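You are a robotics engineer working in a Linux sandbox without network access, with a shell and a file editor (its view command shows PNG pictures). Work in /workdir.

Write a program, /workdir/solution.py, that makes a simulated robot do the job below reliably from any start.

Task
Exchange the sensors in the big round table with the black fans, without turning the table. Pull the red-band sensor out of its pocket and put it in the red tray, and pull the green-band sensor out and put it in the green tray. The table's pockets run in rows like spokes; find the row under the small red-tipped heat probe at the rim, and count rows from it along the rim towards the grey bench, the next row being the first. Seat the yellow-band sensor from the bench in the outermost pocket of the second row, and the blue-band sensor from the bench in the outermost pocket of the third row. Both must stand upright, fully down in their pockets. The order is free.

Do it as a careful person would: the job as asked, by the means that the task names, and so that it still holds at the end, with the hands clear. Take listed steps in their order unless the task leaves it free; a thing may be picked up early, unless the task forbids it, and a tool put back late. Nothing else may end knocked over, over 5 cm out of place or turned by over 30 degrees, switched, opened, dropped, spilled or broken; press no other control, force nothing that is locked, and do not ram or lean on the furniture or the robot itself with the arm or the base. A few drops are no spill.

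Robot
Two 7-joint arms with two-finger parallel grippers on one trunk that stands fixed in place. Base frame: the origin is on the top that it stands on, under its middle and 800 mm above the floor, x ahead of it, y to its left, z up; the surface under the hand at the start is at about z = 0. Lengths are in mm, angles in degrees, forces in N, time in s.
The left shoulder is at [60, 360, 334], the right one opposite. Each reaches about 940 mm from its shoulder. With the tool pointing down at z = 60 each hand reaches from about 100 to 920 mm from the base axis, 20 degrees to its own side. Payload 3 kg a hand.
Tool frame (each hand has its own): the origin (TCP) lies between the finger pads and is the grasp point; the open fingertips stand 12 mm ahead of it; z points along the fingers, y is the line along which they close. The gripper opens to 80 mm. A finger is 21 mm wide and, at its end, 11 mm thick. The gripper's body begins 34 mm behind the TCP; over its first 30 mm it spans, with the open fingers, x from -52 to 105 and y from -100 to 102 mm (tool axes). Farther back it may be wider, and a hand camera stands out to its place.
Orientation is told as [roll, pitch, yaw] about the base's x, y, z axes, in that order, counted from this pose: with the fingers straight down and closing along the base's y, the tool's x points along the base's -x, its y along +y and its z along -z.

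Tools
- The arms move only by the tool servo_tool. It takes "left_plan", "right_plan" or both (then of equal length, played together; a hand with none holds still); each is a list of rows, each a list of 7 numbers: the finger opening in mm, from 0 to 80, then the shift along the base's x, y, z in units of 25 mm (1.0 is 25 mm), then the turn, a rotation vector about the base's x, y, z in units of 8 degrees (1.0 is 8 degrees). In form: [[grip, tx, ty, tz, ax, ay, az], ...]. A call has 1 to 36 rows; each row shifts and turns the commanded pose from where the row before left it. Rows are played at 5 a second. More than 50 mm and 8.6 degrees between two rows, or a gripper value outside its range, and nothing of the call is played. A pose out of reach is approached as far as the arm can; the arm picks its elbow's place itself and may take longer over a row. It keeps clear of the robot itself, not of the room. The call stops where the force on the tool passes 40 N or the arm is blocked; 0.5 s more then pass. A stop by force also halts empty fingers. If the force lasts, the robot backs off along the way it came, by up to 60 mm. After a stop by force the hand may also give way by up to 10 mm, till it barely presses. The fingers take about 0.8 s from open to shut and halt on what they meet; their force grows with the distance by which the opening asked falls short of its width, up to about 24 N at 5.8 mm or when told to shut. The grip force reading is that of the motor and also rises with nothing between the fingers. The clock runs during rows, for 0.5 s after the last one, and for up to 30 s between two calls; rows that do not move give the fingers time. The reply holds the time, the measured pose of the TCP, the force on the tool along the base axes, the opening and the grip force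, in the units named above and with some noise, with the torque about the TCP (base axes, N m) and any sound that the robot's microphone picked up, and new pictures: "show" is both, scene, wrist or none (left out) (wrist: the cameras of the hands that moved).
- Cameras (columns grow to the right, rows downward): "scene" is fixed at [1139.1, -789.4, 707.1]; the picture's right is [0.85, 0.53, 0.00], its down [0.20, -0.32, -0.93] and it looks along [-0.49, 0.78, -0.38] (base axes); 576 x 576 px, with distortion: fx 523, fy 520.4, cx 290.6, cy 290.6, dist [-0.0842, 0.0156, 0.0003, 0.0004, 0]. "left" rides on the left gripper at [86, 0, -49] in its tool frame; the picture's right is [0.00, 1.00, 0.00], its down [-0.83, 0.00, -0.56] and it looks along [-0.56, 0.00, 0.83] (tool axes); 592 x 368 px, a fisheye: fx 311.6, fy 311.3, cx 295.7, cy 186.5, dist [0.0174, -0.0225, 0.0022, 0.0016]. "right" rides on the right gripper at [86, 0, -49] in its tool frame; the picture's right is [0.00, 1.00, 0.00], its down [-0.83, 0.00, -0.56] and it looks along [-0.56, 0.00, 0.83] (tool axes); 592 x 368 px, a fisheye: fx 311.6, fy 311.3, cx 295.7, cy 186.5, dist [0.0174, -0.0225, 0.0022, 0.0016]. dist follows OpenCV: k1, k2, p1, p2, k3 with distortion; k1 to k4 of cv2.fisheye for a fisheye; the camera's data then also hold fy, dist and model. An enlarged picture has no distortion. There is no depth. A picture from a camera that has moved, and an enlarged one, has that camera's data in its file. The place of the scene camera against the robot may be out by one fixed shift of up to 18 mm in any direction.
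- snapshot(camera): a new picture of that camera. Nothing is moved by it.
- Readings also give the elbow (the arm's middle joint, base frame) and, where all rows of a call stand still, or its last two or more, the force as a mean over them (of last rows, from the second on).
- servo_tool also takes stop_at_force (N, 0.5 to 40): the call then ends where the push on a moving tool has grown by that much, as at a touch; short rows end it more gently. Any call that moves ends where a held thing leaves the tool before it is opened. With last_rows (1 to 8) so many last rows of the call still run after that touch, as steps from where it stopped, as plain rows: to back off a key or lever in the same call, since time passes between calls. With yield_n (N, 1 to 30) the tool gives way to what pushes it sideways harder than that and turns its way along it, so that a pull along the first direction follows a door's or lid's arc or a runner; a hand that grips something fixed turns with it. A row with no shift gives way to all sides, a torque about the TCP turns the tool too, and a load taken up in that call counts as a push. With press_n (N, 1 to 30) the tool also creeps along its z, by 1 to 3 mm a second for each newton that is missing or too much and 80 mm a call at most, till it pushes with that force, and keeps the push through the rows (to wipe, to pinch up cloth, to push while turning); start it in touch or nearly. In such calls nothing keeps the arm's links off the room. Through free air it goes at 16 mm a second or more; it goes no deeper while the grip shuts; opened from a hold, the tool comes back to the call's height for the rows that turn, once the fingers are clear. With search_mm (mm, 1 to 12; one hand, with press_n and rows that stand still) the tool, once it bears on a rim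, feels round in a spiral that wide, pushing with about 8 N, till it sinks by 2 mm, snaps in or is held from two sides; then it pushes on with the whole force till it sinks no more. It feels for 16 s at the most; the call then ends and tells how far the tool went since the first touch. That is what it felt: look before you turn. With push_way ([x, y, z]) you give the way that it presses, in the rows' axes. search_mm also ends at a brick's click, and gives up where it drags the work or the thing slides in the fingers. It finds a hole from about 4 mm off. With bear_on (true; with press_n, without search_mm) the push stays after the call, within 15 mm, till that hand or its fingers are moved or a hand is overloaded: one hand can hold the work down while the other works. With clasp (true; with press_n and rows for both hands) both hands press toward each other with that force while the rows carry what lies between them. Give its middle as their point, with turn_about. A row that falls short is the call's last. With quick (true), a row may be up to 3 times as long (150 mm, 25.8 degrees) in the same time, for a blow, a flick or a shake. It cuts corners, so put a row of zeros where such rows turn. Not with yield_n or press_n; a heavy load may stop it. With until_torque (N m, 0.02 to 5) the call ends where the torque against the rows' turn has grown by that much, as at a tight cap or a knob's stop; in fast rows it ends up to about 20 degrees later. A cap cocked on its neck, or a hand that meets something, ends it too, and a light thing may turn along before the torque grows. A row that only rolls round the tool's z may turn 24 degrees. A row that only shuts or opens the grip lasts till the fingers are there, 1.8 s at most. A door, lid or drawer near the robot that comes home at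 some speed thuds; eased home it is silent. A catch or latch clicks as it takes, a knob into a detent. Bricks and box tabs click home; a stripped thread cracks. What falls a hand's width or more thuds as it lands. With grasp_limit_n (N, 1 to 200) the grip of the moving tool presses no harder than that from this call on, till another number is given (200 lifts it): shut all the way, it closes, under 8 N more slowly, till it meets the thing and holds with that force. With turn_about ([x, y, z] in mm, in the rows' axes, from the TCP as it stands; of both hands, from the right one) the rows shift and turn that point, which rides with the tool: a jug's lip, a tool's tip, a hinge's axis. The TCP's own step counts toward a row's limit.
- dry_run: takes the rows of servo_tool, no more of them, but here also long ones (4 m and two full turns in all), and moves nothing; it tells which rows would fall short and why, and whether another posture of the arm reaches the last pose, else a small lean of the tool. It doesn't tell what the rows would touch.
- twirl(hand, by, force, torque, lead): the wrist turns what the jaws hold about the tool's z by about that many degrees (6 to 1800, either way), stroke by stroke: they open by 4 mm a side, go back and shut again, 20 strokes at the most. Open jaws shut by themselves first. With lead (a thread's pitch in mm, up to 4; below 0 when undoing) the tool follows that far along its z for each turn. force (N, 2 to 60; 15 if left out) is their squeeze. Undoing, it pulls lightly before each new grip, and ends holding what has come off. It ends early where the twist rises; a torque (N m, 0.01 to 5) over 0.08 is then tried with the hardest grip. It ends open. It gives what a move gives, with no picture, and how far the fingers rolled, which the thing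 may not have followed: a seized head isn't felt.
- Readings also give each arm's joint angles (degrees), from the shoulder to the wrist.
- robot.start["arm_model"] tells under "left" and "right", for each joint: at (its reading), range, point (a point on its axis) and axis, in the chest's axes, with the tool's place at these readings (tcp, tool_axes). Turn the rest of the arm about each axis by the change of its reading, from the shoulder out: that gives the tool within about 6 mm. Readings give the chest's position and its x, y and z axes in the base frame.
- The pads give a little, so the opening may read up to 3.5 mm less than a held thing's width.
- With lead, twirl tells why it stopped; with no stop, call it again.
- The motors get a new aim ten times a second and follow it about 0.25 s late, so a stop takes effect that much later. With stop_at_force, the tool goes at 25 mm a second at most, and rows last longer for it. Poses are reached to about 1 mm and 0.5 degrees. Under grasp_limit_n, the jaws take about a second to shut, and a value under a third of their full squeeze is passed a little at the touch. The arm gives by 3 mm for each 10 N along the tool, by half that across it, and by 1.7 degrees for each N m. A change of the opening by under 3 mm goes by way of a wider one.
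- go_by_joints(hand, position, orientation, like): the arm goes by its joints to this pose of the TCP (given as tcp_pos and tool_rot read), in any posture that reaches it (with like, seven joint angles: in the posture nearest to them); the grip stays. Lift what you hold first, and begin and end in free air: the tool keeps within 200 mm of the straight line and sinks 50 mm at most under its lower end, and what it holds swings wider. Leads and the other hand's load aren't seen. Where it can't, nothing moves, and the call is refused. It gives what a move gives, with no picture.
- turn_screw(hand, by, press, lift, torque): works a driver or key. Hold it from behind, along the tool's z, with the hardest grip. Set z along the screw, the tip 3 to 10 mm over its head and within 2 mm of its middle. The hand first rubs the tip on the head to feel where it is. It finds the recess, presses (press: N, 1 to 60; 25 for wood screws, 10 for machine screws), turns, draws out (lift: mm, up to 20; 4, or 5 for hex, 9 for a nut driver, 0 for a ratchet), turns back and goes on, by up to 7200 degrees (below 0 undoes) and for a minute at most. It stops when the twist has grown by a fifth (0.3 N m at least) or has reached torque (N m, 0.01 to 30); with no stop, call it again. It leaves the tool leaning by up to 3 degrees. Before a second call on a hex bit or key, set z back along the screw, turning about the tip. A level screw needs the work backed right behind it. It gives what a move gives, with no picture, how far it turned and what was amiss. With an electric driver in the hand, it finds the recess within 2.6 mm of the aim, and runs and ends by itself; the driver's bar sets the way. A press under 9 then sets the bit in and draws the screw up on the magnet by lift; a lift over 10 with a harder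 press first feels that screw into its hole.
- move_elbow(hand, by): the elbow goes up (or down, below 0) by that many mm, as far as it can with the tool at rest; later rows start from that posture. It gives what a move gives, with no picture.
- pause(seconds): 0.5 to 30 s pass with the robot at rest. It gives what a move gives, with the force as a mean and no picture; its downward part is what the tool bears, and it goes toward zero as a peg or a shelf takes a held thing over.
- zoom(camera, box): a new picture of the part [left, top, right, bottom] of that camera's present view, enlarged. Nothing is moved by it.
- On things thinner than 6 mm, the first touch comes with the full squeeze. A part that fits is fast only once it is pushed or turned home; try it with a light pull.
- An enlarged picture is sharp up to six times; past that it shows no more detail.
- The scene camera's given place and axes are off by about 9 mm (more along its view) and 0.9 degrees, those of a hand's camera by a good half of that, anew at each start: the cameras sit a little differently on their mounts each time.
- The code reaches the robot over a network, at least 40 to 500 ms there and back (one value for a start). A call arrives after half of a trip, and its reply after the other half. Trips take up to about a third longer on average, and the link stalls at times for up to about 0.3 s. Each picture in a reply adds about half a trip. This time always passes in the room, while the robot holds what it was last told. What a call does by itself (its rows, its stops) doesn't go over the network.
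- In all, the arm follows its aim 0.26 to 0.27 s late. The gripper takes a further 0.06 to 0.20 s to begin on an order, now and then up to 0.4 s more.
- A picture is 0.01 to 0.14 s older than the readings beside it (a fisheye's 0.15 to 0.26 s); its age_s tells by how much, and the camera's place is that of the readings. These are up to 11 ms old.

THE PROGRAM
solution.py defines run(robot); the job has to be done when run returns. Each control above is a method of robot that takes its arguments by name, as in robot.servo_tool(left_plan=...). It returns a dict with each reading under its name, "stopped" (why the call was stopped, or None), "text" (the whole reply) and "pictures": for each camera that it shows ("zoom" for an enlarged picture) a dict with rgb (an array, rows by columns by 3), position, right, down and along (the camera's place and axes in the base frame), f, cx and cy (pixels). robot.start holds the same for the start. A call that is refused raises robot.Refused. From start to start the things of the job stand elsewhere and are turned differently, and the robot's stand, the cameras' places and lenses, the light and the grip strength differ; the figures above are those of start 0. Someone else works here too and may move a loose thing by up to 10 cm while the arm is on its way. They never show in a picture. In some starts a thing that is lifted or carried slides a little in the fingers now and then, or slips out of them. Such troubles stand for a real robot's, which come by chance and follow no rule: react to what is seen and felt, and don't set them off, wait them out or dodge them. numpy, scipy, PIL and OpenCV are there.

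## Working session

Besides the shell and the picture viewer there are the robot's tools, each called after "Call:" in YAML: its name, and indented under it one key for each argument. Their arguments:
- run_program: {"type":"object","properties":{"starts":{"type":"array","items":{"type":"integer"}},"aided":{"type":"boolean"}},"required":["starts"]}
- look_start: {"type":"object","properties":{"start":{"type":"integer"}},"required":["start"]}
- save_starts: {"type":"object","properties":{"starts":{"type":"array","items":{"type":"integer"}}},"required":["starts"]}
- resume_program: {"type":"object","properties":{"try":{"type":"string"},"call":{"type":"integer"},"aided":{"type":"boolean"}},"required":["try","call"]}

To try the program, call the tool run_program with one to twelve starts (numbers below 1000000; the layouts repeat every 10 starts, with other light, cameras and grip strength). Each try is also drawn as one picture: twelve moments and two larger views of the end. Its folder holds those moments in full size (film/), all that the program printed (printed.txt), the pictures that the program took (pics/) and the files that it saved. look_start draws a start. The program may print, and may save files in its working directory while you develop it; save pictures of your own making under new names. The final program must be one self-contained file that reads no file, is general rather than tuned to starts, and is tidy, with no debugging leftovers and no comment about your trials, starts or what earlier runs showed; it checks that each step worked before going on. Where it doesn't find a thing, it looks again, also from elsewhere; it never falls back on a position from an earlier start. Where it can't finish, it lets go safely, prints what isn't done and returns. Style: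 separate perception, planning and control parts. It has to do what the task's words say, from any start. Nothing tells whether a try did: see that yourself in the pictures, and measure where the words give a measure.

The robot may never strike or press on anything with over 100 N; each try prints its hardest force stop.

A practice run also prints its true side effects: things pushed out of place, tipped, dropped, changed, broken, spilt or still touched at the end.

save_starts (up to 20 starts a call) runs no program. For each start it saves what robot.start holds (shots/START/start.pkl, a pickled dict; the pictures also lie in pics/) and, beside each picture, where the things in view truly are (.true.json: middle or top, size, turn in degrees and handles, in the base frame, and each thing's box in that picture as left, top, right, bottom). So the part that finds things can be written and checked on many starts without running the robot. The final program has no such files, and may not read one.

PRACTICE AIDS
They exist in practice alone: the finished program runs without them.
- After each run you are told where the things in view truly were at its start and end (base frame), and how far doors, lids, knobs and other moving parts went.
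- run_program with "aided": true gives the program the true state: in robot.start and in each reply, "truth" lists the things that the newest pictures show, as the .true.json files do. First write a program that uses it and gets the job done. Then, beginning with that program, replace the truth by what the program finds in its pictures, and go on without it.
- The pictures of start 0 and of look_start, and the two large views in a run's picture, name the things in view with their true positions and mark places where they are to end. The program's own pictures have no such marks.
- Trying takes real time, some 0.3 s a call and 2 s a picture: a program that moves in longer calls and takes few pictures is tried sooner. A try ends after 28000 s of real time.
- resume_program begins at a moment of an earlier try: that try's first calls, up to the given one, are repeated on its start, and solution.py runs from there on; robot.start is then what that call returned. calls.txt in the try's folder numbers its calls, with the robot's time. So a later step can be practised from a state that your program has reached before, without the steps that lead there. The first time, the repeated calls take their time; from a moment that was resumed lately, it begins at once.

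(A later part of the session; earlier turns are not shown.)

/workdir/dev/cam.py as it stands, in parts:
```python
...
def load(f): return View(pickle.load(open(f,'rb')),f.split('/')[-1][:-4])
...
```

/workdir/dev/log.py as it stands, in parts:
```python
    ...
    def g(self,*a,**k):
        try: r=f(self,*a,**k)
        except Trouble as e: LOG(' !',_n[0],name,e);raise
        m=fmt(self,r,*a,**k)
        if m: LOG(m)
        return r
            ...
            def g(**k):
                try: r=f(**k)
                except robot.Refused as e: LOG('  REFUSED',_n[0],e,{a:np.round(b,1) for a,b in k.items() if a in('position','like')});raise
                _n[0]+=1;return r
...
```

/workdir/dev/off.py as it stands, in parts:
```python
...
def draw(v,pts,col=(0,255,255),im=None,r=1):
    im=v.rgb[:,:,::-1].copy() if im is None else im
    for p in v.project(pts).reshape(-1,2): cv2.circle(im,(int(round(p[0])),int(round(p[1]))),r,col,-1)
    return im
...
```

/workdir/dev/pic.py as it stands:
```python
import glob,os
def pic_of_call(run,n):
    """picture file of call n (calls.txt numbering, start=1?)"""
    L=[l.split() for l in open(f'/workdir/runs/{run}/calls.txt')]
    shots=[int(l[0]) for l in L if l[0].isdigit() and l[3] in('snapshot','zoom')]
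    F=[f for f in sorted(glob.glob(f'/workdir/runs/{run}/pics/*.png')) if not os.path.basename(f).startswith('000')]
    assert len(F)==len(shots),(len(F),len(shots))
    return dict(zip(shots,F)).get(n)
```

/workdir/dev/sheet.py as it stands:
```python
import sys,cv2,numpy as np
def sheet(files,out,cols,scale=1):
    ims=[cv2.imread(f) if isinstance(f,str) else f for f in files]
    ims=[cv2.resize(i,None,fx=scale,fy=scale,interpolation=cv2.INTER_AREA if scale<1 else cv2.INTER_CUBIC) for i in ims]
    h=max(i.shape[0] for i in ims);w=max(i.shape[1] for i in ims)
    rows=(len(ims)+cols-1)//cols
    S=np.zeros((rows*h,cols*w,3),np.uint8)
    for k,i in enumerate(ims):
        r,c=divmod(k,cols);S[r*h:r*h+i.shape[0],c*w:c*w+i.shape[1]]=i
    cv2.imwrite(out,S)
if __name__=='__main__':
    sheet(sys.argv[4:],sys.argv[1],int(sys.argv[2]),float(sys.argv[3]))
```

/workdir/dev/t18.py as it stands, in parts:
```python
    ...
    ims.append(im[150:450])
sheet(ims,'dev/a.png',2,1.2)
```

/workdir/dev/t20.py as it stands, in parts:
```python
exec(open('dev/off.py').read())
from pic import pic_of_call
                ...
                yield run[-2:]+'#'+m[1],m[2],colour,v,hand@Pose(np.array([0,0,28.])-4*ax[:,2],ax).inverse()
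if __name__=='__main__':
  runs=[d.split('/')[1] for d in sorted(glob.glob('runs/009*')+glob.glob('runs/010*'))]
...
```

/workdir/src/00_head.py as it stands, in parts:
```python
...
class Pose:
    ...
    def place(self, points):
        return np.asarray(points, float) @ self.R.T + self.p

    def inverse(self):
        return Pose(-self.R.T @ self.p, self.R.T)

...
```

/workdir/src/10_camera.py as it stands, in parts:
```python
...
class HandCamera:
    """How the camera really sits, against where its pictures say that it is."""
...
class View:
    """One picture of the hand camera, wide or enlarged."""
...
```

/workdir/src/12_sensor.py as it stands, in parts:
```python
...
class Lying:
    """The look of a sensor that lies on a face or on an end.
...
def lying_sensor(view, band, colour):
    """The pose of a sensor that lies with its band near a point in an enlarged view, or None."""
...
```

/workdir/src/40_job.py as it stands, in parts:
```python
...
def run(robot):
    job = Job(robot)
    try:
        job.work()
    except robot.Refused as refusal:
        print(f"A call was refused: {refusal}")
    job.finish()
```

Call:
run_program:
  starts: [42,44,41,46]

```text
start 42: the program ran to its end; ended at 563 s after 257 calls; force stops 0; side effects: none; picture: runs/011_start42/film.png
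truly, at the start (base frame, mm): red-band sensor middle [961.0, 254.0, 142.0], turned -41.0 degrees; red sorting tray middle [567.0, 112.0, 15.0], turned 132.0 degrees; green-band sensor middle [819.0, 471.0, 142.0], turned -70.0 degrees; green sorting tray middle [345.0, 35.0, 15.0], turned -90.0 degrees; yellow-band sensor middle [412.0, 76.0, 18.0], turned 150.0 degrees; fifth outer pocket top [901.0, 317.0, 124.0], turned -142.0 degrees; blue-band sensor middle [398.0, 170.0, 18.0], turned -105.0 degrees; fourth outer pocket top [853.0, 390.0, 124.0], turned -152.0 degrees; main switch middle [518.0, -80.0, 65.0], turned to 90.0 degrees (shut 0.0, open 90.0); fan switch middle [518.0, -145.0, 65.0], turned to 0.0 degrees (shut 0.0, open 120.0); belt switch middle [518.0, -213.0, 65.0], turned to 0.0 degrees (shut -50.0, open 50.0); pocket bar middle [315.0, 320.0, 6.0], turned -90.0 degrees
truly, at the end (base frame, mm): red-band sensor middle [575.0, 113.0, 10.0], turned 120.0 degrees; red sorting tray middle [567.0, 112.0, 15.0], turned 133.0 degrees; green-band sensor middle [353.0, 31.0, 10.0], turned 74.0 degrees; green sorting tray middle [345.0, 35.0, 15.0], turned -90.0 degrees; yellow-band sensor middle [434.0, 45.0, 14.0], turned -61.0 degrees; fifth outer pocket top [901.0, 317.0, 124.0], turned -142.0 degrees; blue-band sensor middle [853.0, 390.0, 142.0], turned 118.0 degrees; fourth outer pocket top [853.0, 390.0, 124.0], turned -152.0 degrees; tester contact arm middle [442.0, -442.0, 99.0], turned to 150.0 degrees (shut 0.0, open 150.0); home button middle [518.0, -383.0, 57.0], slid to -0.0 (shut 0.0, open 4.0); index button middle [518.0, -337.0, 57.0], slid to -0.0 (shut 0.0, open 4.0); work carrier middle [279.0, -370.0, 37.0], turned -90.0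 degrees; table direction switch middle [518.0, -280.0, 65.0], turned to 0.0 degrees (shut 0.0, open 90.0); emergency stop button middle [600.0, -360.0, 80.0], slid to 0.0 (shut 0.0, open 8.0); test button middle [442.0, -578.0, 42.0], slid to -0.0 (shut 0.0, open 4.0); dusting brush middle [410.0, -342.0, 8.0], turned -90.0 degrees
truly, parts that move: main switch turns from 0 (shut) to 90 (open) degrees: 90 at the start, 90 to 90 on the way, 90 at the end; fan switch turns from 0 (shut) to 120 (open) degrees: 0 at the start, 0 to 0 on the way, 0 at the end; belt switch turns from -50 (shut) to 50 (open) degrees: 0 at the start, 0 to 0 on the way, 0 at the end; tester contact arm turns from 0 (shut) to 150 (open) degrees: 150 at the start, 150 to 150 on the way, 150 at the end; home button slides from 0 (shut) to 4 (open) mm: -0 at the start, -0 to -0 on the way, -0 at the end; index button slides from 0 (shut) to 4 (open) mm: -0 at the start, -0 to -0 on the way, -0 at the end; table direction switch turns from 0 (shut) to 90 (open) degrees: 0 at the start, 0 to 0 on the way, 0 at the end; emergency stop button slides from 0 (shut) to 8 (open) mm: 0 at the start, 0 to 0 on the way, 0 at the end
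yellow-band sensor: there is no room to take hold of it
yellow-band sensor: there is no room to take hold of it
yellow-band sensor: there is no room to take hold of it
Done: red-band sensor in its tray.
Done: green-band sensor in its tray.
NOT DONE: yellow-band sensor seated in row 2.
Done: blue-band sensor seated in row 3.

start 44: the program ran to its end; ended at 583 s after 321 calls; force stops 0; side effects: none; picture: runs/011_start44/film.png
truly, at the start (base frame, mm): red-band sensor middle [961.0, 304.0, 142.0], turned -41.0 degrees; red sorting tray middle [524.0, 119.0, 15.0], turned 47.0 degrees; green-band sensor middle [820.0, 521.0, 142.0], turned -70.0 degrees; green sorting tray middle [375.0, 199.0, 15.0], turned 8.0 degrees; yellow-band sensor middle [628.0, 206.0, 18.0], turned -5.0 degrees; fifth outer pocket top [901.0, 367.0, 124.0], turned -142.0 degrees; blue-band sensor middle [415.0, 297.0, 18.0], turned 133.0 degrees; fourth outer pocket top [853.0, 440.0, 124.0], turned -152.0 degrees; main switch middle [518.0, -30.0, 65.0], turned to 90.0 degrees (shut 0.0, open 90.0); fan switch middle [518.0, -95.0, 65.0], turned to 0.0 degrees (shut 0.0, open 120.0); belt switch middle [518.0, -163.0, 65.0], turned to 0.0 degrees (shut -50.0, open 50.0); pocket bar middle [315.0, 370.0, 6.0], turned -90.0 degrees; work carrier middle [560.0, 791.0, 93.0], turned -155.0 degrees; table direction switch middle [518.0, -230.0, 65.0], turned to 0.0 degrees (shut 0.0, open 90.0); pocket bar middle [245.0, 370.0, 6.0], turned -90.0 degrees; reset button middle [579.0, -235.0, 57.0], slid to -0.0 (shut 0.0, open 4.0)
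truly, at the end (base frame, mm): red-band sensor middle [522.0, 110.0, 10.0], turned 41.0 degrees; red sorting tray middle [525.0, 119.0, 15.0], turned 47.0 degrees; green-band sensor middle [374.0, 198.0, 10.0], turned 37.0 degrees; green sorting tray middle [375.0, 199.0, 15.0], turned 8.0 degrees; yellow-band sensor middle [901.0, 366.0, 142.0], turned 127.0 degrees; fifth outer pocket top [901.0, 367.0, 124.0], turned -142.0 degrees; blue-band sensor middle [854.0, 440.0, 142.0], turned -62.0 degrees; fourth outer pocket top [853.0, 440.0, 124.0], turned -152.0 degrees; tester contact arm middle [442.0, -392.0, 99.0], turned to 150.0 degrees (shut 0.0, open 150.0); home button middle [518.0, -333.0, 57.0], slid to -0.0 (shut 0.0, open 4.0); test button middle [442.0, -528.0, 42.0], slid to -0.0 (shut 0.0, open 4.0); work carrier middle [279.0, -320.0, 37.0], turned -90.0 degrees; index button middle [518.0, -287.0, 57.0], slid to -0.0 (shut 0.0, open 4.0); sensor tester middle [460.0, -485.0, 46.0], turned -90.0 degrees; emergency stop button middle [600.0, -310.0, 80.0], slid to 0.0 (shut 0.0, open 8.0); table direction switch middle [518.0, -230.0, 65.0], turned to 0.0 degrees (shut 0.0, open 90.0)
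truly, parts that move: main switch turns from 0 (shut) to 90 (open) degrees: 90 at the start, 90 to 90 on the way, 90 at the end; fan switch turns from 0 (shut) to 120 (open) degrees: 0 at the start, 0 to 0 on the way, 0 at the end; belt switch turns from -50 (shut) to 50 (open) degrees: 0 at the start, 0 to 0 on the way, 0 at the end; table direction switch turns from 0 (shut) to 90 (open) degrees: 0 at the start, 0 to 0 on the way, 0 at the end; reset button slides from 0 (shut) to 4 (open) mm: -0 at the start, -0 to -0 on the way, -0 at the end; tester contact arm turns from 0 (shut) to 150 (open) degrees: 150 at the start, 150 to 150 on the way, 150 at the end; home button slides from 0 (shut) to 4 (open) mm: -0 at the start, -0 to -0 on the way, -0 at the end; test button slides from 0 (shut) to 4 (open) mm: -0 at the start, -0 to -0 on the way, -0 at the end
Done: red-band sensor in its tray.
Done: green-band sensor in its tray.
Done: yellow-band sensor seated in row 2.
Done: blue-band sensor seated in row 3.

start 41: the program ran to its end; ended at 628 s after 316 calls; force stops 0; side effects: none; picture: runs/011_start41/film.png
truly, at the start (base frame, mm): red-band sensor middle [961.0, 304.0, 142.0], turned -41.0 degrees; red sorting tray middle [389.0, 123.0, 15.0], turned 100.0 degrees; green-band sensor middle [820.0, 521.0, 142.0], turned -70.0 degrees; green sorting tray middle [157.0, 7.0, 15.0], turned 87.0 degrees; yellow-band sensor middle [583.0, 355.0, 18.0], turned -32.0 degrees; fifth outer pocket top [901.0, 367.0, 124.0], turned -142.0 degrees; blue-band sensor middle [605.0, 230.0, 18.0], turned 18.0 degrees; fourth outer pocket top [853.0, 440.0, 124.0], turned -152.0 degrees; main switch middle [518.0, -30.0, 65.0],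 turned to 90.0 degrees (shut 0.0, open 90.0); fan switch middle [518.0, -95.0, 65.0], turned to 0.0 degrees (shut 0.0, open 120.0); belt switch middle [518.0, -163.0, 65.0], turned to 0.0 degrees (shut -50.0, open 50.0); pocket bar middle [315.0, 370.0, 6.0], turned -90.0 degrees; table direction switch middle [518.0, -230.0, 65.0], turned to 0.0 degrees (shut 0.0, open 90.0)
truly, at the end (base frame, mm): red-band sensor middle [383.0, 128.0, 10.0], turned -107.0 degrees; red sorting tray middle [389.0, 123.0, 15.0], turned 100.0 degrees; green-band sensor middle [146.0, 11.0, 10.0], turned -108.0 degrees; green sorting tray middle [156.0, 6.0, 15.0], turned 87.0 degrees; yellow-band sensor middle [596.0, 345.0, 6.0], turned -46.0 degrees; fifth outer pocket top [901.0, 367.0, 124.0], turned -142.0 degrees; blue-band sensor middle [853.0, 439.0, 142.0], turned -62.0 degrees; fourth outer pocket top [853.0, 440.0, 124.0], turned -152.0 degrees; tester contact arm middle [442.0, -392.0, 99.0], turned to 150.0 degrees (shut 0.0, open 150.0); home button middle [518.0, -333.0, 57.0], slid to -0.0 (shut 0.0, open 4.0); test button middle [442.0, -528.0, 42.0], slid to -0.0 (shut 0.0, open 4.0); work carrier middle [279.0, -320.0, 37.0], turned -90.0 degrees; sensor tester middle [460.0, -485.0, 46.0], turned -90.0 degrees; index button middle [518.0, -287.0, 57.0], slid to -0.0 (shut 0.0, open 4.0); emergency stop button middle [600.0, -310.0, 80.0], slid to 0.0 (shut 0.0, open 8.0); table direction switch middle [518.0, -230.0, 65.0], turned to 0.0 degrees (shut 0.0, open 90.0)
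truly, parts that move: main switch turns from 0 (shut) to 90 (open) degrees: 90 at the start, 90 to 90 on the way, 90 at the end; fan switch turns from 0 (shut) to 120 (open) degrees: 0 at the start, 0 to 0 on the way, 0 at the end; belt switch turns from -50 (shut) to 50 (open) degrees: 0 at the start, 0 to 0 on the way, 0 at the end; table direction switch turns from 0 (shut) to 90 (open) degrees: 0 at the start, 0 to 0 on the way, 0 at the end; tester contact arm turns from 0 (shut) to 150 (open) degrees: 150 at the start, 150 to 150 on the way, 150 at the end; home button slides from 0 (shut) to 4 (open) mm: -0 at the start, -0 to -0 on the way, -0 at the end; test button slides from 0 (shut) to 4 (open) mm: -0 at the start, -0 to -0 on the way, -0 at the end; index button slides from 0 (shut) to 4 (open) mm: -0 at the start, -0 to -0 on the way, -0 at the end
drop the sensor slipped out of the fingers
yellow-band sensor: the sensor slipped out of the fingers
yellow-band sensor: there is no room to take hold of it
yellow-band sensor: there is no room to take hold of it
yellow-band sensor: there is no room to take hold of it
Done: red-band sensor in its tray.
Done: green-band sensor in its tray.
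NOT DONE: yellow-band sensor seated in row 2.
Done: blue-band sensor seated in row 3.

start 46: the program ran to its end; ended at 664 s after 291 calls; force stops 0; side effects: none; picture: runs/011_start46/film.png
truly, at the start (base frame, mm): red-band sensor middle [961.0, 204.0, 142.0], turned -41.0 degrees; red sorting tray middle [479.0, 17.0, 15.0], turned -128.0 degrees; green-band sensor middle [819.0, 421.0, 142.0], turned -70.0 degrees; green sorting tray middle [427.0, 177.0, 15.0], turned -52.0 degrees; yellow-band sensor middle [523.0, 247.0, 18.0], turned 100.0 degrees; fifth outer pocket top [901.0, 267.0, 124.0], turned -142.0 degrees; blue-band sensor middle [582.0, 242.0, 18.0], turned -21.0 degrees; fourth outer pocket top [853.0, 340.0, 124.0], turned -152.0 degrees; work carrier middle [560.0, 691.0, 93.0], turned -155.0 degrees; main switch middle [518.0, -130.0, 65.0], turned to 90.0 degrees (shut 0.0, open 90.0); fan switch middle [518.0, -195.0, 65.0], turned to 0.0 degrees (shut 0.0, open 120.0); belt switch middle [518.0, -263.0, 65.0], turned to 0.0 degrees (shut -50.0, open 50.0); pocket bar middle [315.0, 270.0, 6.0], turned -90.0 degrees
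truly, at the end (base frame, mm): red-band sensor middle [476.0, 9.0, 10.0], turned 89.0 degrees; red sorting tray middle [479.0, 17.0, 15.0], turned -128.0 degrees; green-band sensor middle [418.0, 176.0, 10.0], turned -81.0 degrees; green sorting tray middle [427.0, 177.0, 15.0], turned -52.0 degrees; yellow-band sensor middle [901.0, 267.0, 142.0], turned 128.0 degrees; fifth outer pocket top [901.0, 267.0, 124.0], turned -142.0 degrees; blue-band sensor middle [853.0, 340.0, 142.0], turned 118.0 degrees; fourth outer pocket top [853.0, 340.0, 124.0], turned -152.0 degrees; tester contact arm middle [442.0, -492.0, 99.0], turned to 150.0 degrees (shut 0.0, open 150.0); work carrier middle [560.0, 691.0, 93.0], turned -155.0 degrees; home button middle [518.0, -433.0, 57.0], slid to -0.0 (shut 0.0, open 4.0); index button middle [518.0, -387.0, 57.0], slid to -0.0 (shut 0.0, open 4.0); table direction switch middle [518.0, -330.0, 65.0], turned to 0.0 degrees (shut 0.0, open 90.0); work carrier middle [279.0, -420.0, 37.0], turned -90.0 degrees; emergency stop button middle [600.0, -410.0, 80.0], slid to 0.0 (shut 0.0, open 8.0); belt switch middle [518.0, -263.0, 65.0], turned to 0.0 degrees (shut -50.0, open 50.0)
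truly, parts that move: main switch turns from 0 (shut) to 90 (open) degrees: 90 at the start, 90 to 90 on the way, 90 at the end; fan switch turns from 0 (shut) to 120 (open) degrees: 0 at the start, 0 to 0 on the way, 0 at the end; belt switch turns from -50 (shut) to 50 (open) degrees: 0 at the start, 0 to 0 on the way, 0 at the end; home button slides from 0 (shut) to 4 (open) mm: -0 at the start, -0 to -0 on the way, -0 at the end; index button slides from 0 (shut) to 4 (open) mm: -0 at the start, -0 to -0 on the way, -0 at the end; table direction switch turns from 0 (shut) to 90 (open) degrees: 0 at the start, 0 to 0 on the way, 0 at the end; emergency stop button slides from 0 (shut) to 8 (open) mm: 0 at the start, 0 to 0 on the way, 0 at the end; tester contact arm turns from 0 (shut) to 150 (open) degrees: 150 at the start, 150 to 150 on the way, 150 at the end
yellow-band sensor: the arm was stopped: stopped in row 10 (left hand): the force on the tool changed by as much as was asked; the commanded pose now lies on the row's line, as far along as the tool got
yellow-band sensor: it has to be taken hold of in another way
Done: red-band sensor in its tray.
Done: green-band sensor in its tray.
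Done: yellow-band sensor seated in row 2.
Done: blue-band sensor seated in row 3.
```

```bash
cd /workdir; for s in 42 44 41 46; do echo == $s; grep -v -E "red|green|load|pocket|survey|changed by|confirm .* True|! [0-9]+ (take|seat)" runs/011_start$s/log.txt | cut -c1-230; done; grep -h REFUSED runs/011*/log.txt | cut -c1-400
```

```text
== 42
#80 t198 release [416.3  69.4  28.8] y123.7 t9.9
#95 t229 release [398.6 169.1 138.1] y75.3 t0.1
  REFUSED 111 it found no way there; nothing moved {'position': array([562.9, 109. , 104.7]), 'like': array([ 26.5,  23. ,  -0. , 124.8,   0. ,  32.2,  53.9])}
#117 t279 release [584.4 120.3  11.4] y-55.1 t60.1
#140 t333 release [358.4  29.3  12.2] y-105.3 t44.8
    #157 lying_sensor [270.   69.9  91. ] None
    #158 lying_sensor [436.4  35.2  20.2] [427.1  57.5   8.2] y-59.0 t90.0
  #158 found yellow [427.1  57.5   8.2] y-59.0 t90.0
  #159 back_off to [410.8  73.7 234.3]
#186 t424 release [853.4 389.8 123.3] y-62.2 t0.3
#192 in place blue True
#194 in place blue True
    #213 lying_sensor [439.2  38.3  20.2] [422.5  56.    8.2] y-56.0 t90.0
  #213 found yellow [422.5  56.    8.2] y-56.0 t90.0
  #214 back_off to [427.4  65.5 236. ]
#220 in place blue True
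    #238 lying_sensor [342.  144.4 115.5] None
    #239 lying_sensor [437.5  38.3  16. ] [427.2  62.3   4. ] y-59.0 t90.0
  #239 found yellow [427.2  62.3   4. ] y-59.0 t90.0
  #240 back_off to [366.7 -41.9 207. ]
#246 in place blue True
== 44
#83 t171 release [627.8 227.4  39.3] y174.1 t50.2
  #93 confirm blue False [414.5 296.1   0.6] y132.6 t0.0
#108 t212 release [411.9 297.  138. ] y132.1 t0.3
#130 t253 release [531.3 102.9  12.8] y-139.5 t54.9
#153 t300 release [379.7 189.9   8.9] y-143.4 t29.8
    #167 lying_sensor [618.4 271.9 144.8] None
    #168 lying_sensor [625.  211.8   8.1] [631.2 237.7   2.9] y-5.5 t90.0
  #168 found yellow [631.2 237.7   5.5] y-5.5 t90.0
    #177 lying_sensor [628.7 211.4  10.7] [629.4 239.1   5.5] y-7.0 t90.0
    #180 lying_sensor [626.2 212.9  10.7] [630.8 238.6   5.5] y-11.0 t90.0
    #189 lying_sensor [625.7 212.6  10.7] [629.8 239.    5.5] y-8.0 t90.0
    #192 lying_sensor [626.1 212.9  10.7] [630.5 238.9   5.5] y-10.0 t90.0
#264 t486 release [899.3 365.2 125.5] y128.1 t0.2
#270 in place yellow True
#297 t544 release [853.3 439.4 125.2] y-62.0 t0.4
#303 in place blue True
  #304 confirm yellow False [900.6 364.6 124.7] y127.4 t0.0
#309 in place yellow True
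#311 in place blue True
== 41
#84 t182 release [593.7 374.1  38.3] y147.5 t49.9
  #100 t212 STOP stopped in row 8 (left hand): the held thing left the tool; the commanded p at [605.1 230.1 107.2] short [ 0.2  0.4 -0.2] F [-0.6 -0.4 -0.4] w0.0
#101 t213 release [605.1 230.   75.2] y17.6 t0.1
 ! 101 _check the sensor slipped out of the fingers
#120 t252 release [373.3 130.8  10.6] y79.5 t54.9
  REFUSED 138 it found no way there; nothing moved {'position': array([175.3,   2.4,  99.9]), 'like': array([  75.3,    4.2,   -5.4,  153.6,   22.4,   33.6, -147.8])}
#145 t302 release [139.2  13.5  11.1] y72.5 t59.8
    #158 lying_sensor [587.3 357.2   6.2] [598.1 380.9   1. ] y-29.0 t90.0
  #158 found yellow [598.1 380.9   5.5] y-29.0 t90.0
    #165 lying_sensor [585.3 357.8  10.7] [601.3 381.3   5.5] y-30.0 t90.0
    #168 lying_sensor [588.1 358.4  10.7] [602.4 381.4   5.5] y-31.0 t90.0
#172 t361 release [593.3 366.   76.6] y-31.0 t90.1
 ! 172 _check the sensor slipped out of the fingers
  #173 t362 STOP stopped in row 1 (left hand): the held thing left the tool; the commanded p at [580.5 344.6  87.1] short [-5.3 -9.  59.3] F [-0.1  0.1  0.3] w0.0
  #173 back_off to [580.5 344.6  87.1]
    #181 lying_sensor [591.2 340.7   3.6] [611.  359.1  -1.6] y-45.0 t90.0
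  #181 found yellow [611.  359.1  -1.6] y-45.0 t90.0
  #182 back_off to [585.7 361.  234.5]
#210 t430 release [853.7 440.4 124.6] y-61.9 t0.4
#216 in place blue True
#218 in place blue True
  REFUSED 222 it found no way there; nothing moved {'position': array([155.3, -91.2, 191.8]), 'like': array([ 81.3,  26.6,   0. , 104.2,  -6.8,  98.9,  -6.7])}
  REFUSED 223 it found no way there; nothing moved {'position': array([155.3, -91.2, 191.8]), 'like': array([ 81.3,  26.6,   0. , 104.2,  -6.8,  98.9,  -6.7])}
  REFUSED 224 it found no way there; nothing moved {'position': array([155.3, -91.2, 191.8]), 'like': array([ 81.3,  26.6,   0. , 104.2,  -6.8,  98.9,  -6.7])}
 ! 224 _check the arm can't get to its place
 ! 224 travel the arm can't get to its place
    #238 lying_sensor [821.1 433.2  95.4] [808.4 458.7  83.4] y-75.5 t90.0
  #238 found yellow [808.4 458.7  83.4] y-75.5 t90.0
    #242 lying_sensor [815.  433.1  95.4] None
  #242 confirm yellow False [808.4 458.7  83.4] y-75.5 t90.0
    #261 lying_sensor [587.9 338.7   5.4] [604.  358.2   0.2] y-45.5 t90.0
  #261 found yellow [604.  358.2   0.2] y-45.5 t90.0
  #262 back_off to [809.  449.8 358.9]
#268 in place blue True
    #284 lying_sensor [590.1 340.4   4.1] [610.6 358.2  -1.1] y-44.0 t90.0
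  #284 found yellow [610.6 358.2  -1.1] y-44.0 t90.0
  #285 back_off to [606.9 357.2 235.6]
#297 in place blue True
  REFUSED 301 it found no way there; nothing moved {'position': array([154.7, -91.4, 191.8]), 'like': array([ 81.3,  26.6,   0. , 104.1,  -6.7,  98.9,  -6.7])}
  REFUSED 302 it found no way there; nothing moved {'position': array([154.7, -91.4, 191.8]), 'like': array([ 81.3,  26.6,   0. , 104.1,  -6.7,  98.9,  -6.7])}
  REFUSED 303 it found no way there; nothing moved {'position': array([154.7, -91.4, 191.8]), 'like': array([ 81.3,  26.6,   0. , 104.1,  -6.7,  98.9,  -6.7])}
 ! 303 _check the arm can't get to its place
 ! 303 travel the arm can't get to its place
== 46
#78 t194 release [504.5 243.3  34.7] y99.9 t39.9
#95 t230 release [583.6 241.  137.8] y159.7 t0.3
#117 t281 release [496.9  11.9  13.4] y-86.5 t59.9
#141 t334 release [412.  174.9  12.3] y98.6 t45.0
    #155 lying_sensor [558.2 259.    5.7] [533.6 252.3   0.5] y100.5 t90.0
  #155 found yellow [533.6 252.3   5.5] y100.5 t90.0
    #160 lying_sensor [559.6 257.1  10.7] [532.5 255.5   5.5] y97.0 t90.0
    #163 lying_sensor [558.7 258.8  10.7] [531.  255.3   5.5] y97.5 t90.0
  #184 back_off to [584.9 240.2 110.2]
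#192 t462 release [488.7   2.1  22.2] y-143.0 t80.6
#195 let go
  #196 back_off to [479.1  12.9 167. ]
    #207 lying_sensor [474.   18.9  25.1] [491.   -1.9  19.9] y-145.0 t90.0
  #207 found yellow [491.   -1.9  19.9] y-145.0 t90.0
    #214 lying_sensor [475.9  19.7  25.1] [490.8  -4.   19.9] y-144.0 t90.0
    #217 lying_sensor [475.3  17.3  25.1] [490.7  -3.4  19.9] y-143.5 t90.0
#236 t555 release [900.1 265.8 124.6] y128.3 t0.3
#242 in place yellow True
#270 t623 release [852.5 339.4 124.5] y-62.2 t0.1
#276 in place blue True
  #277 confirm yellow False [900.3 266.  124.5] y128.4 t0.0
#282 in place yellow True
#284 in place blue True
  REFUSED 138 it found no way there; nothing moved {'position': array([175.3,   2.4,  99.9]), 'like': array([  75.3,    4.2,   -5.4,  153.6,   22.4,   33.6, -147.8])}
  REFUSED 222 it found no way there; nothing moved {'position': array([155.3, -91.2, 191.8]), 'like': array([ 81.3,  26.6,   0. , 104.2,  -6.8,  98.9,  -6.7])}
  REFUSED 223 it found no way there; nothing moved {'position': array([155.3, -91.2, 191.8]), 'like': array([ 81.3,  26.6,   0. , 104.2,  -6.8,  98.9,  -6.7])}
  REFUSED 224 it found no way there; nothing moved {'position': array([155.3, -91.2, 191.8]), 'like': array([ 81.3,  26.6,   0. , 104.2,  -6.8,  98.9,  -6.7])}
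  REFUSED 301 it found no way there; nothing moved {'position': array([154.7, -91.4, 191.8]), 'like': array([ 81.3,  26.6,   0. , 104.1,  -6.7,  98.9,  -6.7])}
  REFUSED 302 it found no way there; nothing moved {'position': array([154.7, -91.4, 191.8]), 'like': array([ 81.3,  26.6,   0. , 104.1,  -6.7,  98.9,  -6.7])}
  REFUSED 303 it found no way there; nothing moved {'position': array([154.7, -91.4, 191.8]), 'like': array([ 81.3,  26.6,   0. , 104.1,  -6.7,  98.9,  -6.7])}
  REFUSED 111 it found no way there; nothing moved {'position': array([562.9, 109. , 104.7]), 'like': array([ 26.5,  23. ,  -0. , 124.8,   0. ,  32.2,  53.9])}
```

```bash
cd /workdir; awk '/#155 found/,/#242 in place/' runs/011_start46/log.txt | grep -v -E "lying_sensor|confirm" | cut -c1-200; echo; awk '/#168 found/,/#270 in place/' runs/011_start44/log.txt | grep -v -E "lying_sensor|confirm" | cut -c1-200
cat > dev/t22.py <<'E'
exec(open('dev/off.py').read())
from pic import pic_of_call
def lcase(f):
    m,a=pickle.load(open(f,'rb'));run=f.split('/')[1];g=pic_of_call(run,m['k'])
    cam=HandCamera();cam.error=m['err'];p=json.load(open(g[:-4]+'.json'));p['rgb']=cv2.imread(g)[:,:,::-1]
    return run[-2:]+'#%d'%m['k'],View(p,cam,Pose(*m['hand']),40),a[0],a[1]
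if __name__=='__main__':
    F=[]
    for f in sorted(glob.glob(f'runs/{sys.argv[1]}*/lying*.pkl')):
        n,v,b,c=lcase(f);p=lying_sensor(v,b,c);im=v.rgb[:,:,::-1].copy()
        if p:
            L=Lying(abs(p.R[2,1])>.7);im=draw(v,(p@L.sensor.inverse()).place(L.edges),(255,0,255),im,2)
        im=cv2.resize(im,(216,216),interpolation=cv2.INTER_AREA);cv2.putText(im,n,(3,15),0,.5,(0,255,255));F.append(im)
    sheet(F,'dev/a.png',7)
E
python dev/t22.py 011
```

```text
  #155 found yellow [533.6 252.3   5.5] y100.5 t90.0
#165 t384 close yellow True w26.6 h-175 l5 load [-20.9  -0.   10.7] q[  10.   30.    1.  131.    2.   24. -163.]
  #169 load True [-20.4   1.2   9.8] [ 1.1 -2.6 -0.1] w26.6 at [535.7 254.7  81.4] y97.5 t92.8
  #174 pocket None
  #178 pocket [900.5 265.9 125.6] y-51.7 t0.0
  #179 load True [-18.3   0.6   9.5] [-0.1 -0.2  0. ] w26.6 at [840.6 230.7 177.6] y119.9 t35.4
  #182 t436 STOP stopped in row 10 (left hand): the force on the tool changed by as much as  at [585.7 240.3  50.5] short [ -0.7  -0.3 -11.1] F [-0.7  1.2  1.7] w26.6
 ! 183 _check the arm was stopped: stopped in row 10 (left hand): the force on the tool changed by as much as was asked; the commanded pose now lies on the row's line, as far along as the tool got
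 ! 183 let_go the arm was stopped: stopped in row 10 (left hand): the force on the tool changed by as much as was asked; the commanded pose now lies on the row's line, as far along as the tool got
 ! 183 seat the arm was stopped: stopped in row 10 (left hand): the force on the tool changed by as much as was asked; the commanded pose now lies on the row's line, as far along as the tool got
  #184 back_off to [584.9 240.2 110.2]
  #186 load True [-14.5   0.8  10.2] [-1.3  4.5 -0.6] w26.6 at [570.4 245.4 101.2] y68.2 t85.3
  #189 tray red [478.9  16.1   0. ] y52.0 t0.0
  #191 t461 STOP stopped in row 10 (left hand): the force on the tool changed by as much as  at [479.4  13.4  32.2] short [  0.2  -0.8 -12.2] F [-0.3  0.  -0.5] w26.6
#192 t462 release [488.7   2.1  22.2] y-143.0 t80.6
#195 let go
 ! 195 seat it has to be taken hold of in another way
  #196 back_off to [479.1  12.9 167. ]
  #207 found yellow [491.   -1.9  19.9] y-145.0 t90.0
#219 t521 close yellow True w26.9 h-54 l20 load [-19.7  -0.   18.6] q[ 47.  33.   1. 127.  80.   2. -85.]
  #223 load True [-18.   -0.5  17. ] [-0.4 -0.1  0.1] w26.9 at [478.3  11.6  92. ] y-143.7 t89.9
  #227 pocket [900.2 265.5 125.7] y-51.8 t0.0
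  #228 load True [-18.3   0.6  15.8] [-0.4 -0.5  0.1] w26.9 at [862.  236.4 166. ] y127.5 t0.5
  #231 load True [-20.9   0.3  17.2] [-0.2 -0.5  0.1] w26.9 at [900.1 266.5 142.3] y128.3 t0.1
  #233 t554 STOP stopped in row 8 (left hand): the force on the tool changed by as much as w at [893.  260.6 150. ] short [-0.2 -0.6 -1.4] F [ 0.8 -1.4  1.2] w26.9
  #236 load True [-21.    0.4  16.8] [-0.1 -0.7  0.1] w26.9 at [900.1 265.8 124.6] y128.3 t0.3
#236 t555 release [900.1 265.8 124.6] y128.3 t0.3
  #242 pocket [900.2 265.9 125.5] y-51.6 t0.0
#242 in place yellow True

  #168 found yellow [631.2 237.7   5.5] y-5.5 t90.0
#194 t372 close yellow True w26.6 h81 l25 load [-19.   -0.   21.1] q[ 79.  72. -60. 110.  51.  47.  75.]
  #198 load True [-18.3  -0.   20.2] [ 0.6  0.4 -0.3] w26.6 at [626.1 217.4  76.6] y-9.8 t89.7
  #204 pocket [899.9 365.3 125.8] y-51.5 t0.0
  #205 load True [-19.8  -0.1  19. ] [ 0.7 -0.2 -0.3] w26.6 at [864.1 338.3 169.7] y128.5 t0.7
  #208 load True [-19.7   0.3  18.7] [ 0.7 -0.3 -0.3] w26.6 at [900.4 365.1 145.5] y128.6 t0.3
  #210 t406 STOP stopped in row 5 (left hand): the force on the tool changed by as much as w at [893.6 359.7 157.7] short [-0.8  0.5 -8.6] F [0.2 0.7 0.3] w26.6
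  #213 load True [-19.6   0.3  18.9] [ 0.7 -0.5 -0.3] w26.6 at [900.9 365.1 132. ] y128.6 t0.1
  #217 load True [-19.9   0.1  19.1] [ 0.3 -0.4 -0.2] w26.6 at [864.9 337.2 177.7] y128.2 t0.0
  #221 pocket [899.7 365.2 126. ] y-51.5 t0.0
  #222 load True [-19.8  -0.1  18.9] [ 0.3 -0.3 -0.2] w26.6 at [865.1 338.9 169.8] y128.2 t0.1
  #225 load True [-19.9   0.1  18.8] [ 0.7 -0.4 -0.3] w26.6 at [899.9 364.5 145.7] y129.0 t0.1
  #227 t432 STOP stopped in row 5 (left hand): the force on the tool changed by as much as w at [892.9 359.4 157.9] short [-0.2  0.5 -8.5] F [0.  0.2 1.1] w26.6
  #230 load True [-20.    0.   18.9] [ 0.7 -0.5 -0.3] w26.6 at [899.8 364.8 131.8] y128.6 t0.2
  #234 load True [-19.7   0.3  18.9] [ 0.3 -0.5 -0.1] w26.6 at [864.3 337.4 177.8] y128.1 t0.2
  #238 pocket [899.9 365.3 126. ] y-51.6 t0.0
  #239 load True [-19.7   0.1  19.2] [ 0.3 -0.5 -0.1] w26.6 at [865.2 338.9 169.5] y128.1 t0.2
  #242 load True [-20.1   0.5  18.7] [ 0.7 -0.5 -0.3] w26.6 at [900.4 365.3 145.5] y129.0 t0.2
  #244 t458 STOP stopped in row 5 (left hand): the force on the tool changed by as much as w at [893.7 360.1 157.9] short [-1.   0.2 -8.3] F [-0.2  0.2  0.8] w26.6
  #247 load True [-20.    0.2  18.8] [ 0.6 -0.4 -0.3] w26.7 at [900.8 365.4 131.9] y128.5 t0.1
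  #251 load True [-20.    0.4  18.8] [ 0.3 -0.4 -0.1] w26.7 at [864.3 338.  177.2] y128.1 t0.1
  #255 pocket [900.  365.1 125.8] y-51.8 t0.0
  #256 load True [-20.    0.5  19.1] [ 0.2 -0.5 -0.1] w26.7 at [865.1 338.7 170. ] y128.0 t0.2
  #259 load True [-19.5   0.2  18.8] [ 0.6 -0.5 -0.3] w26.7 at [900.2 365.1 145.8] y128.5 t0.2
  #261 t485 STOP stopped in row 7 (left hand): the force on the tool changed by as much as w at [892.3 359.8 151.1] short [ 0.4 -0.1 -2.2] F [-0.4  0.4  1.4] w26.7
  #264 load True [-19.7   0.1  18.6] [ 0.7 -0.8 -0.3] w26.7 at [899.3 365.2 125.5] y128.1 t0.2
#264 t486 release [899.3 365.2 125.5] y128.1 t0.2
  #270 pocket [899.9 365.3 126. ] y-51.7 t0.0
#270 in place yellow True
```

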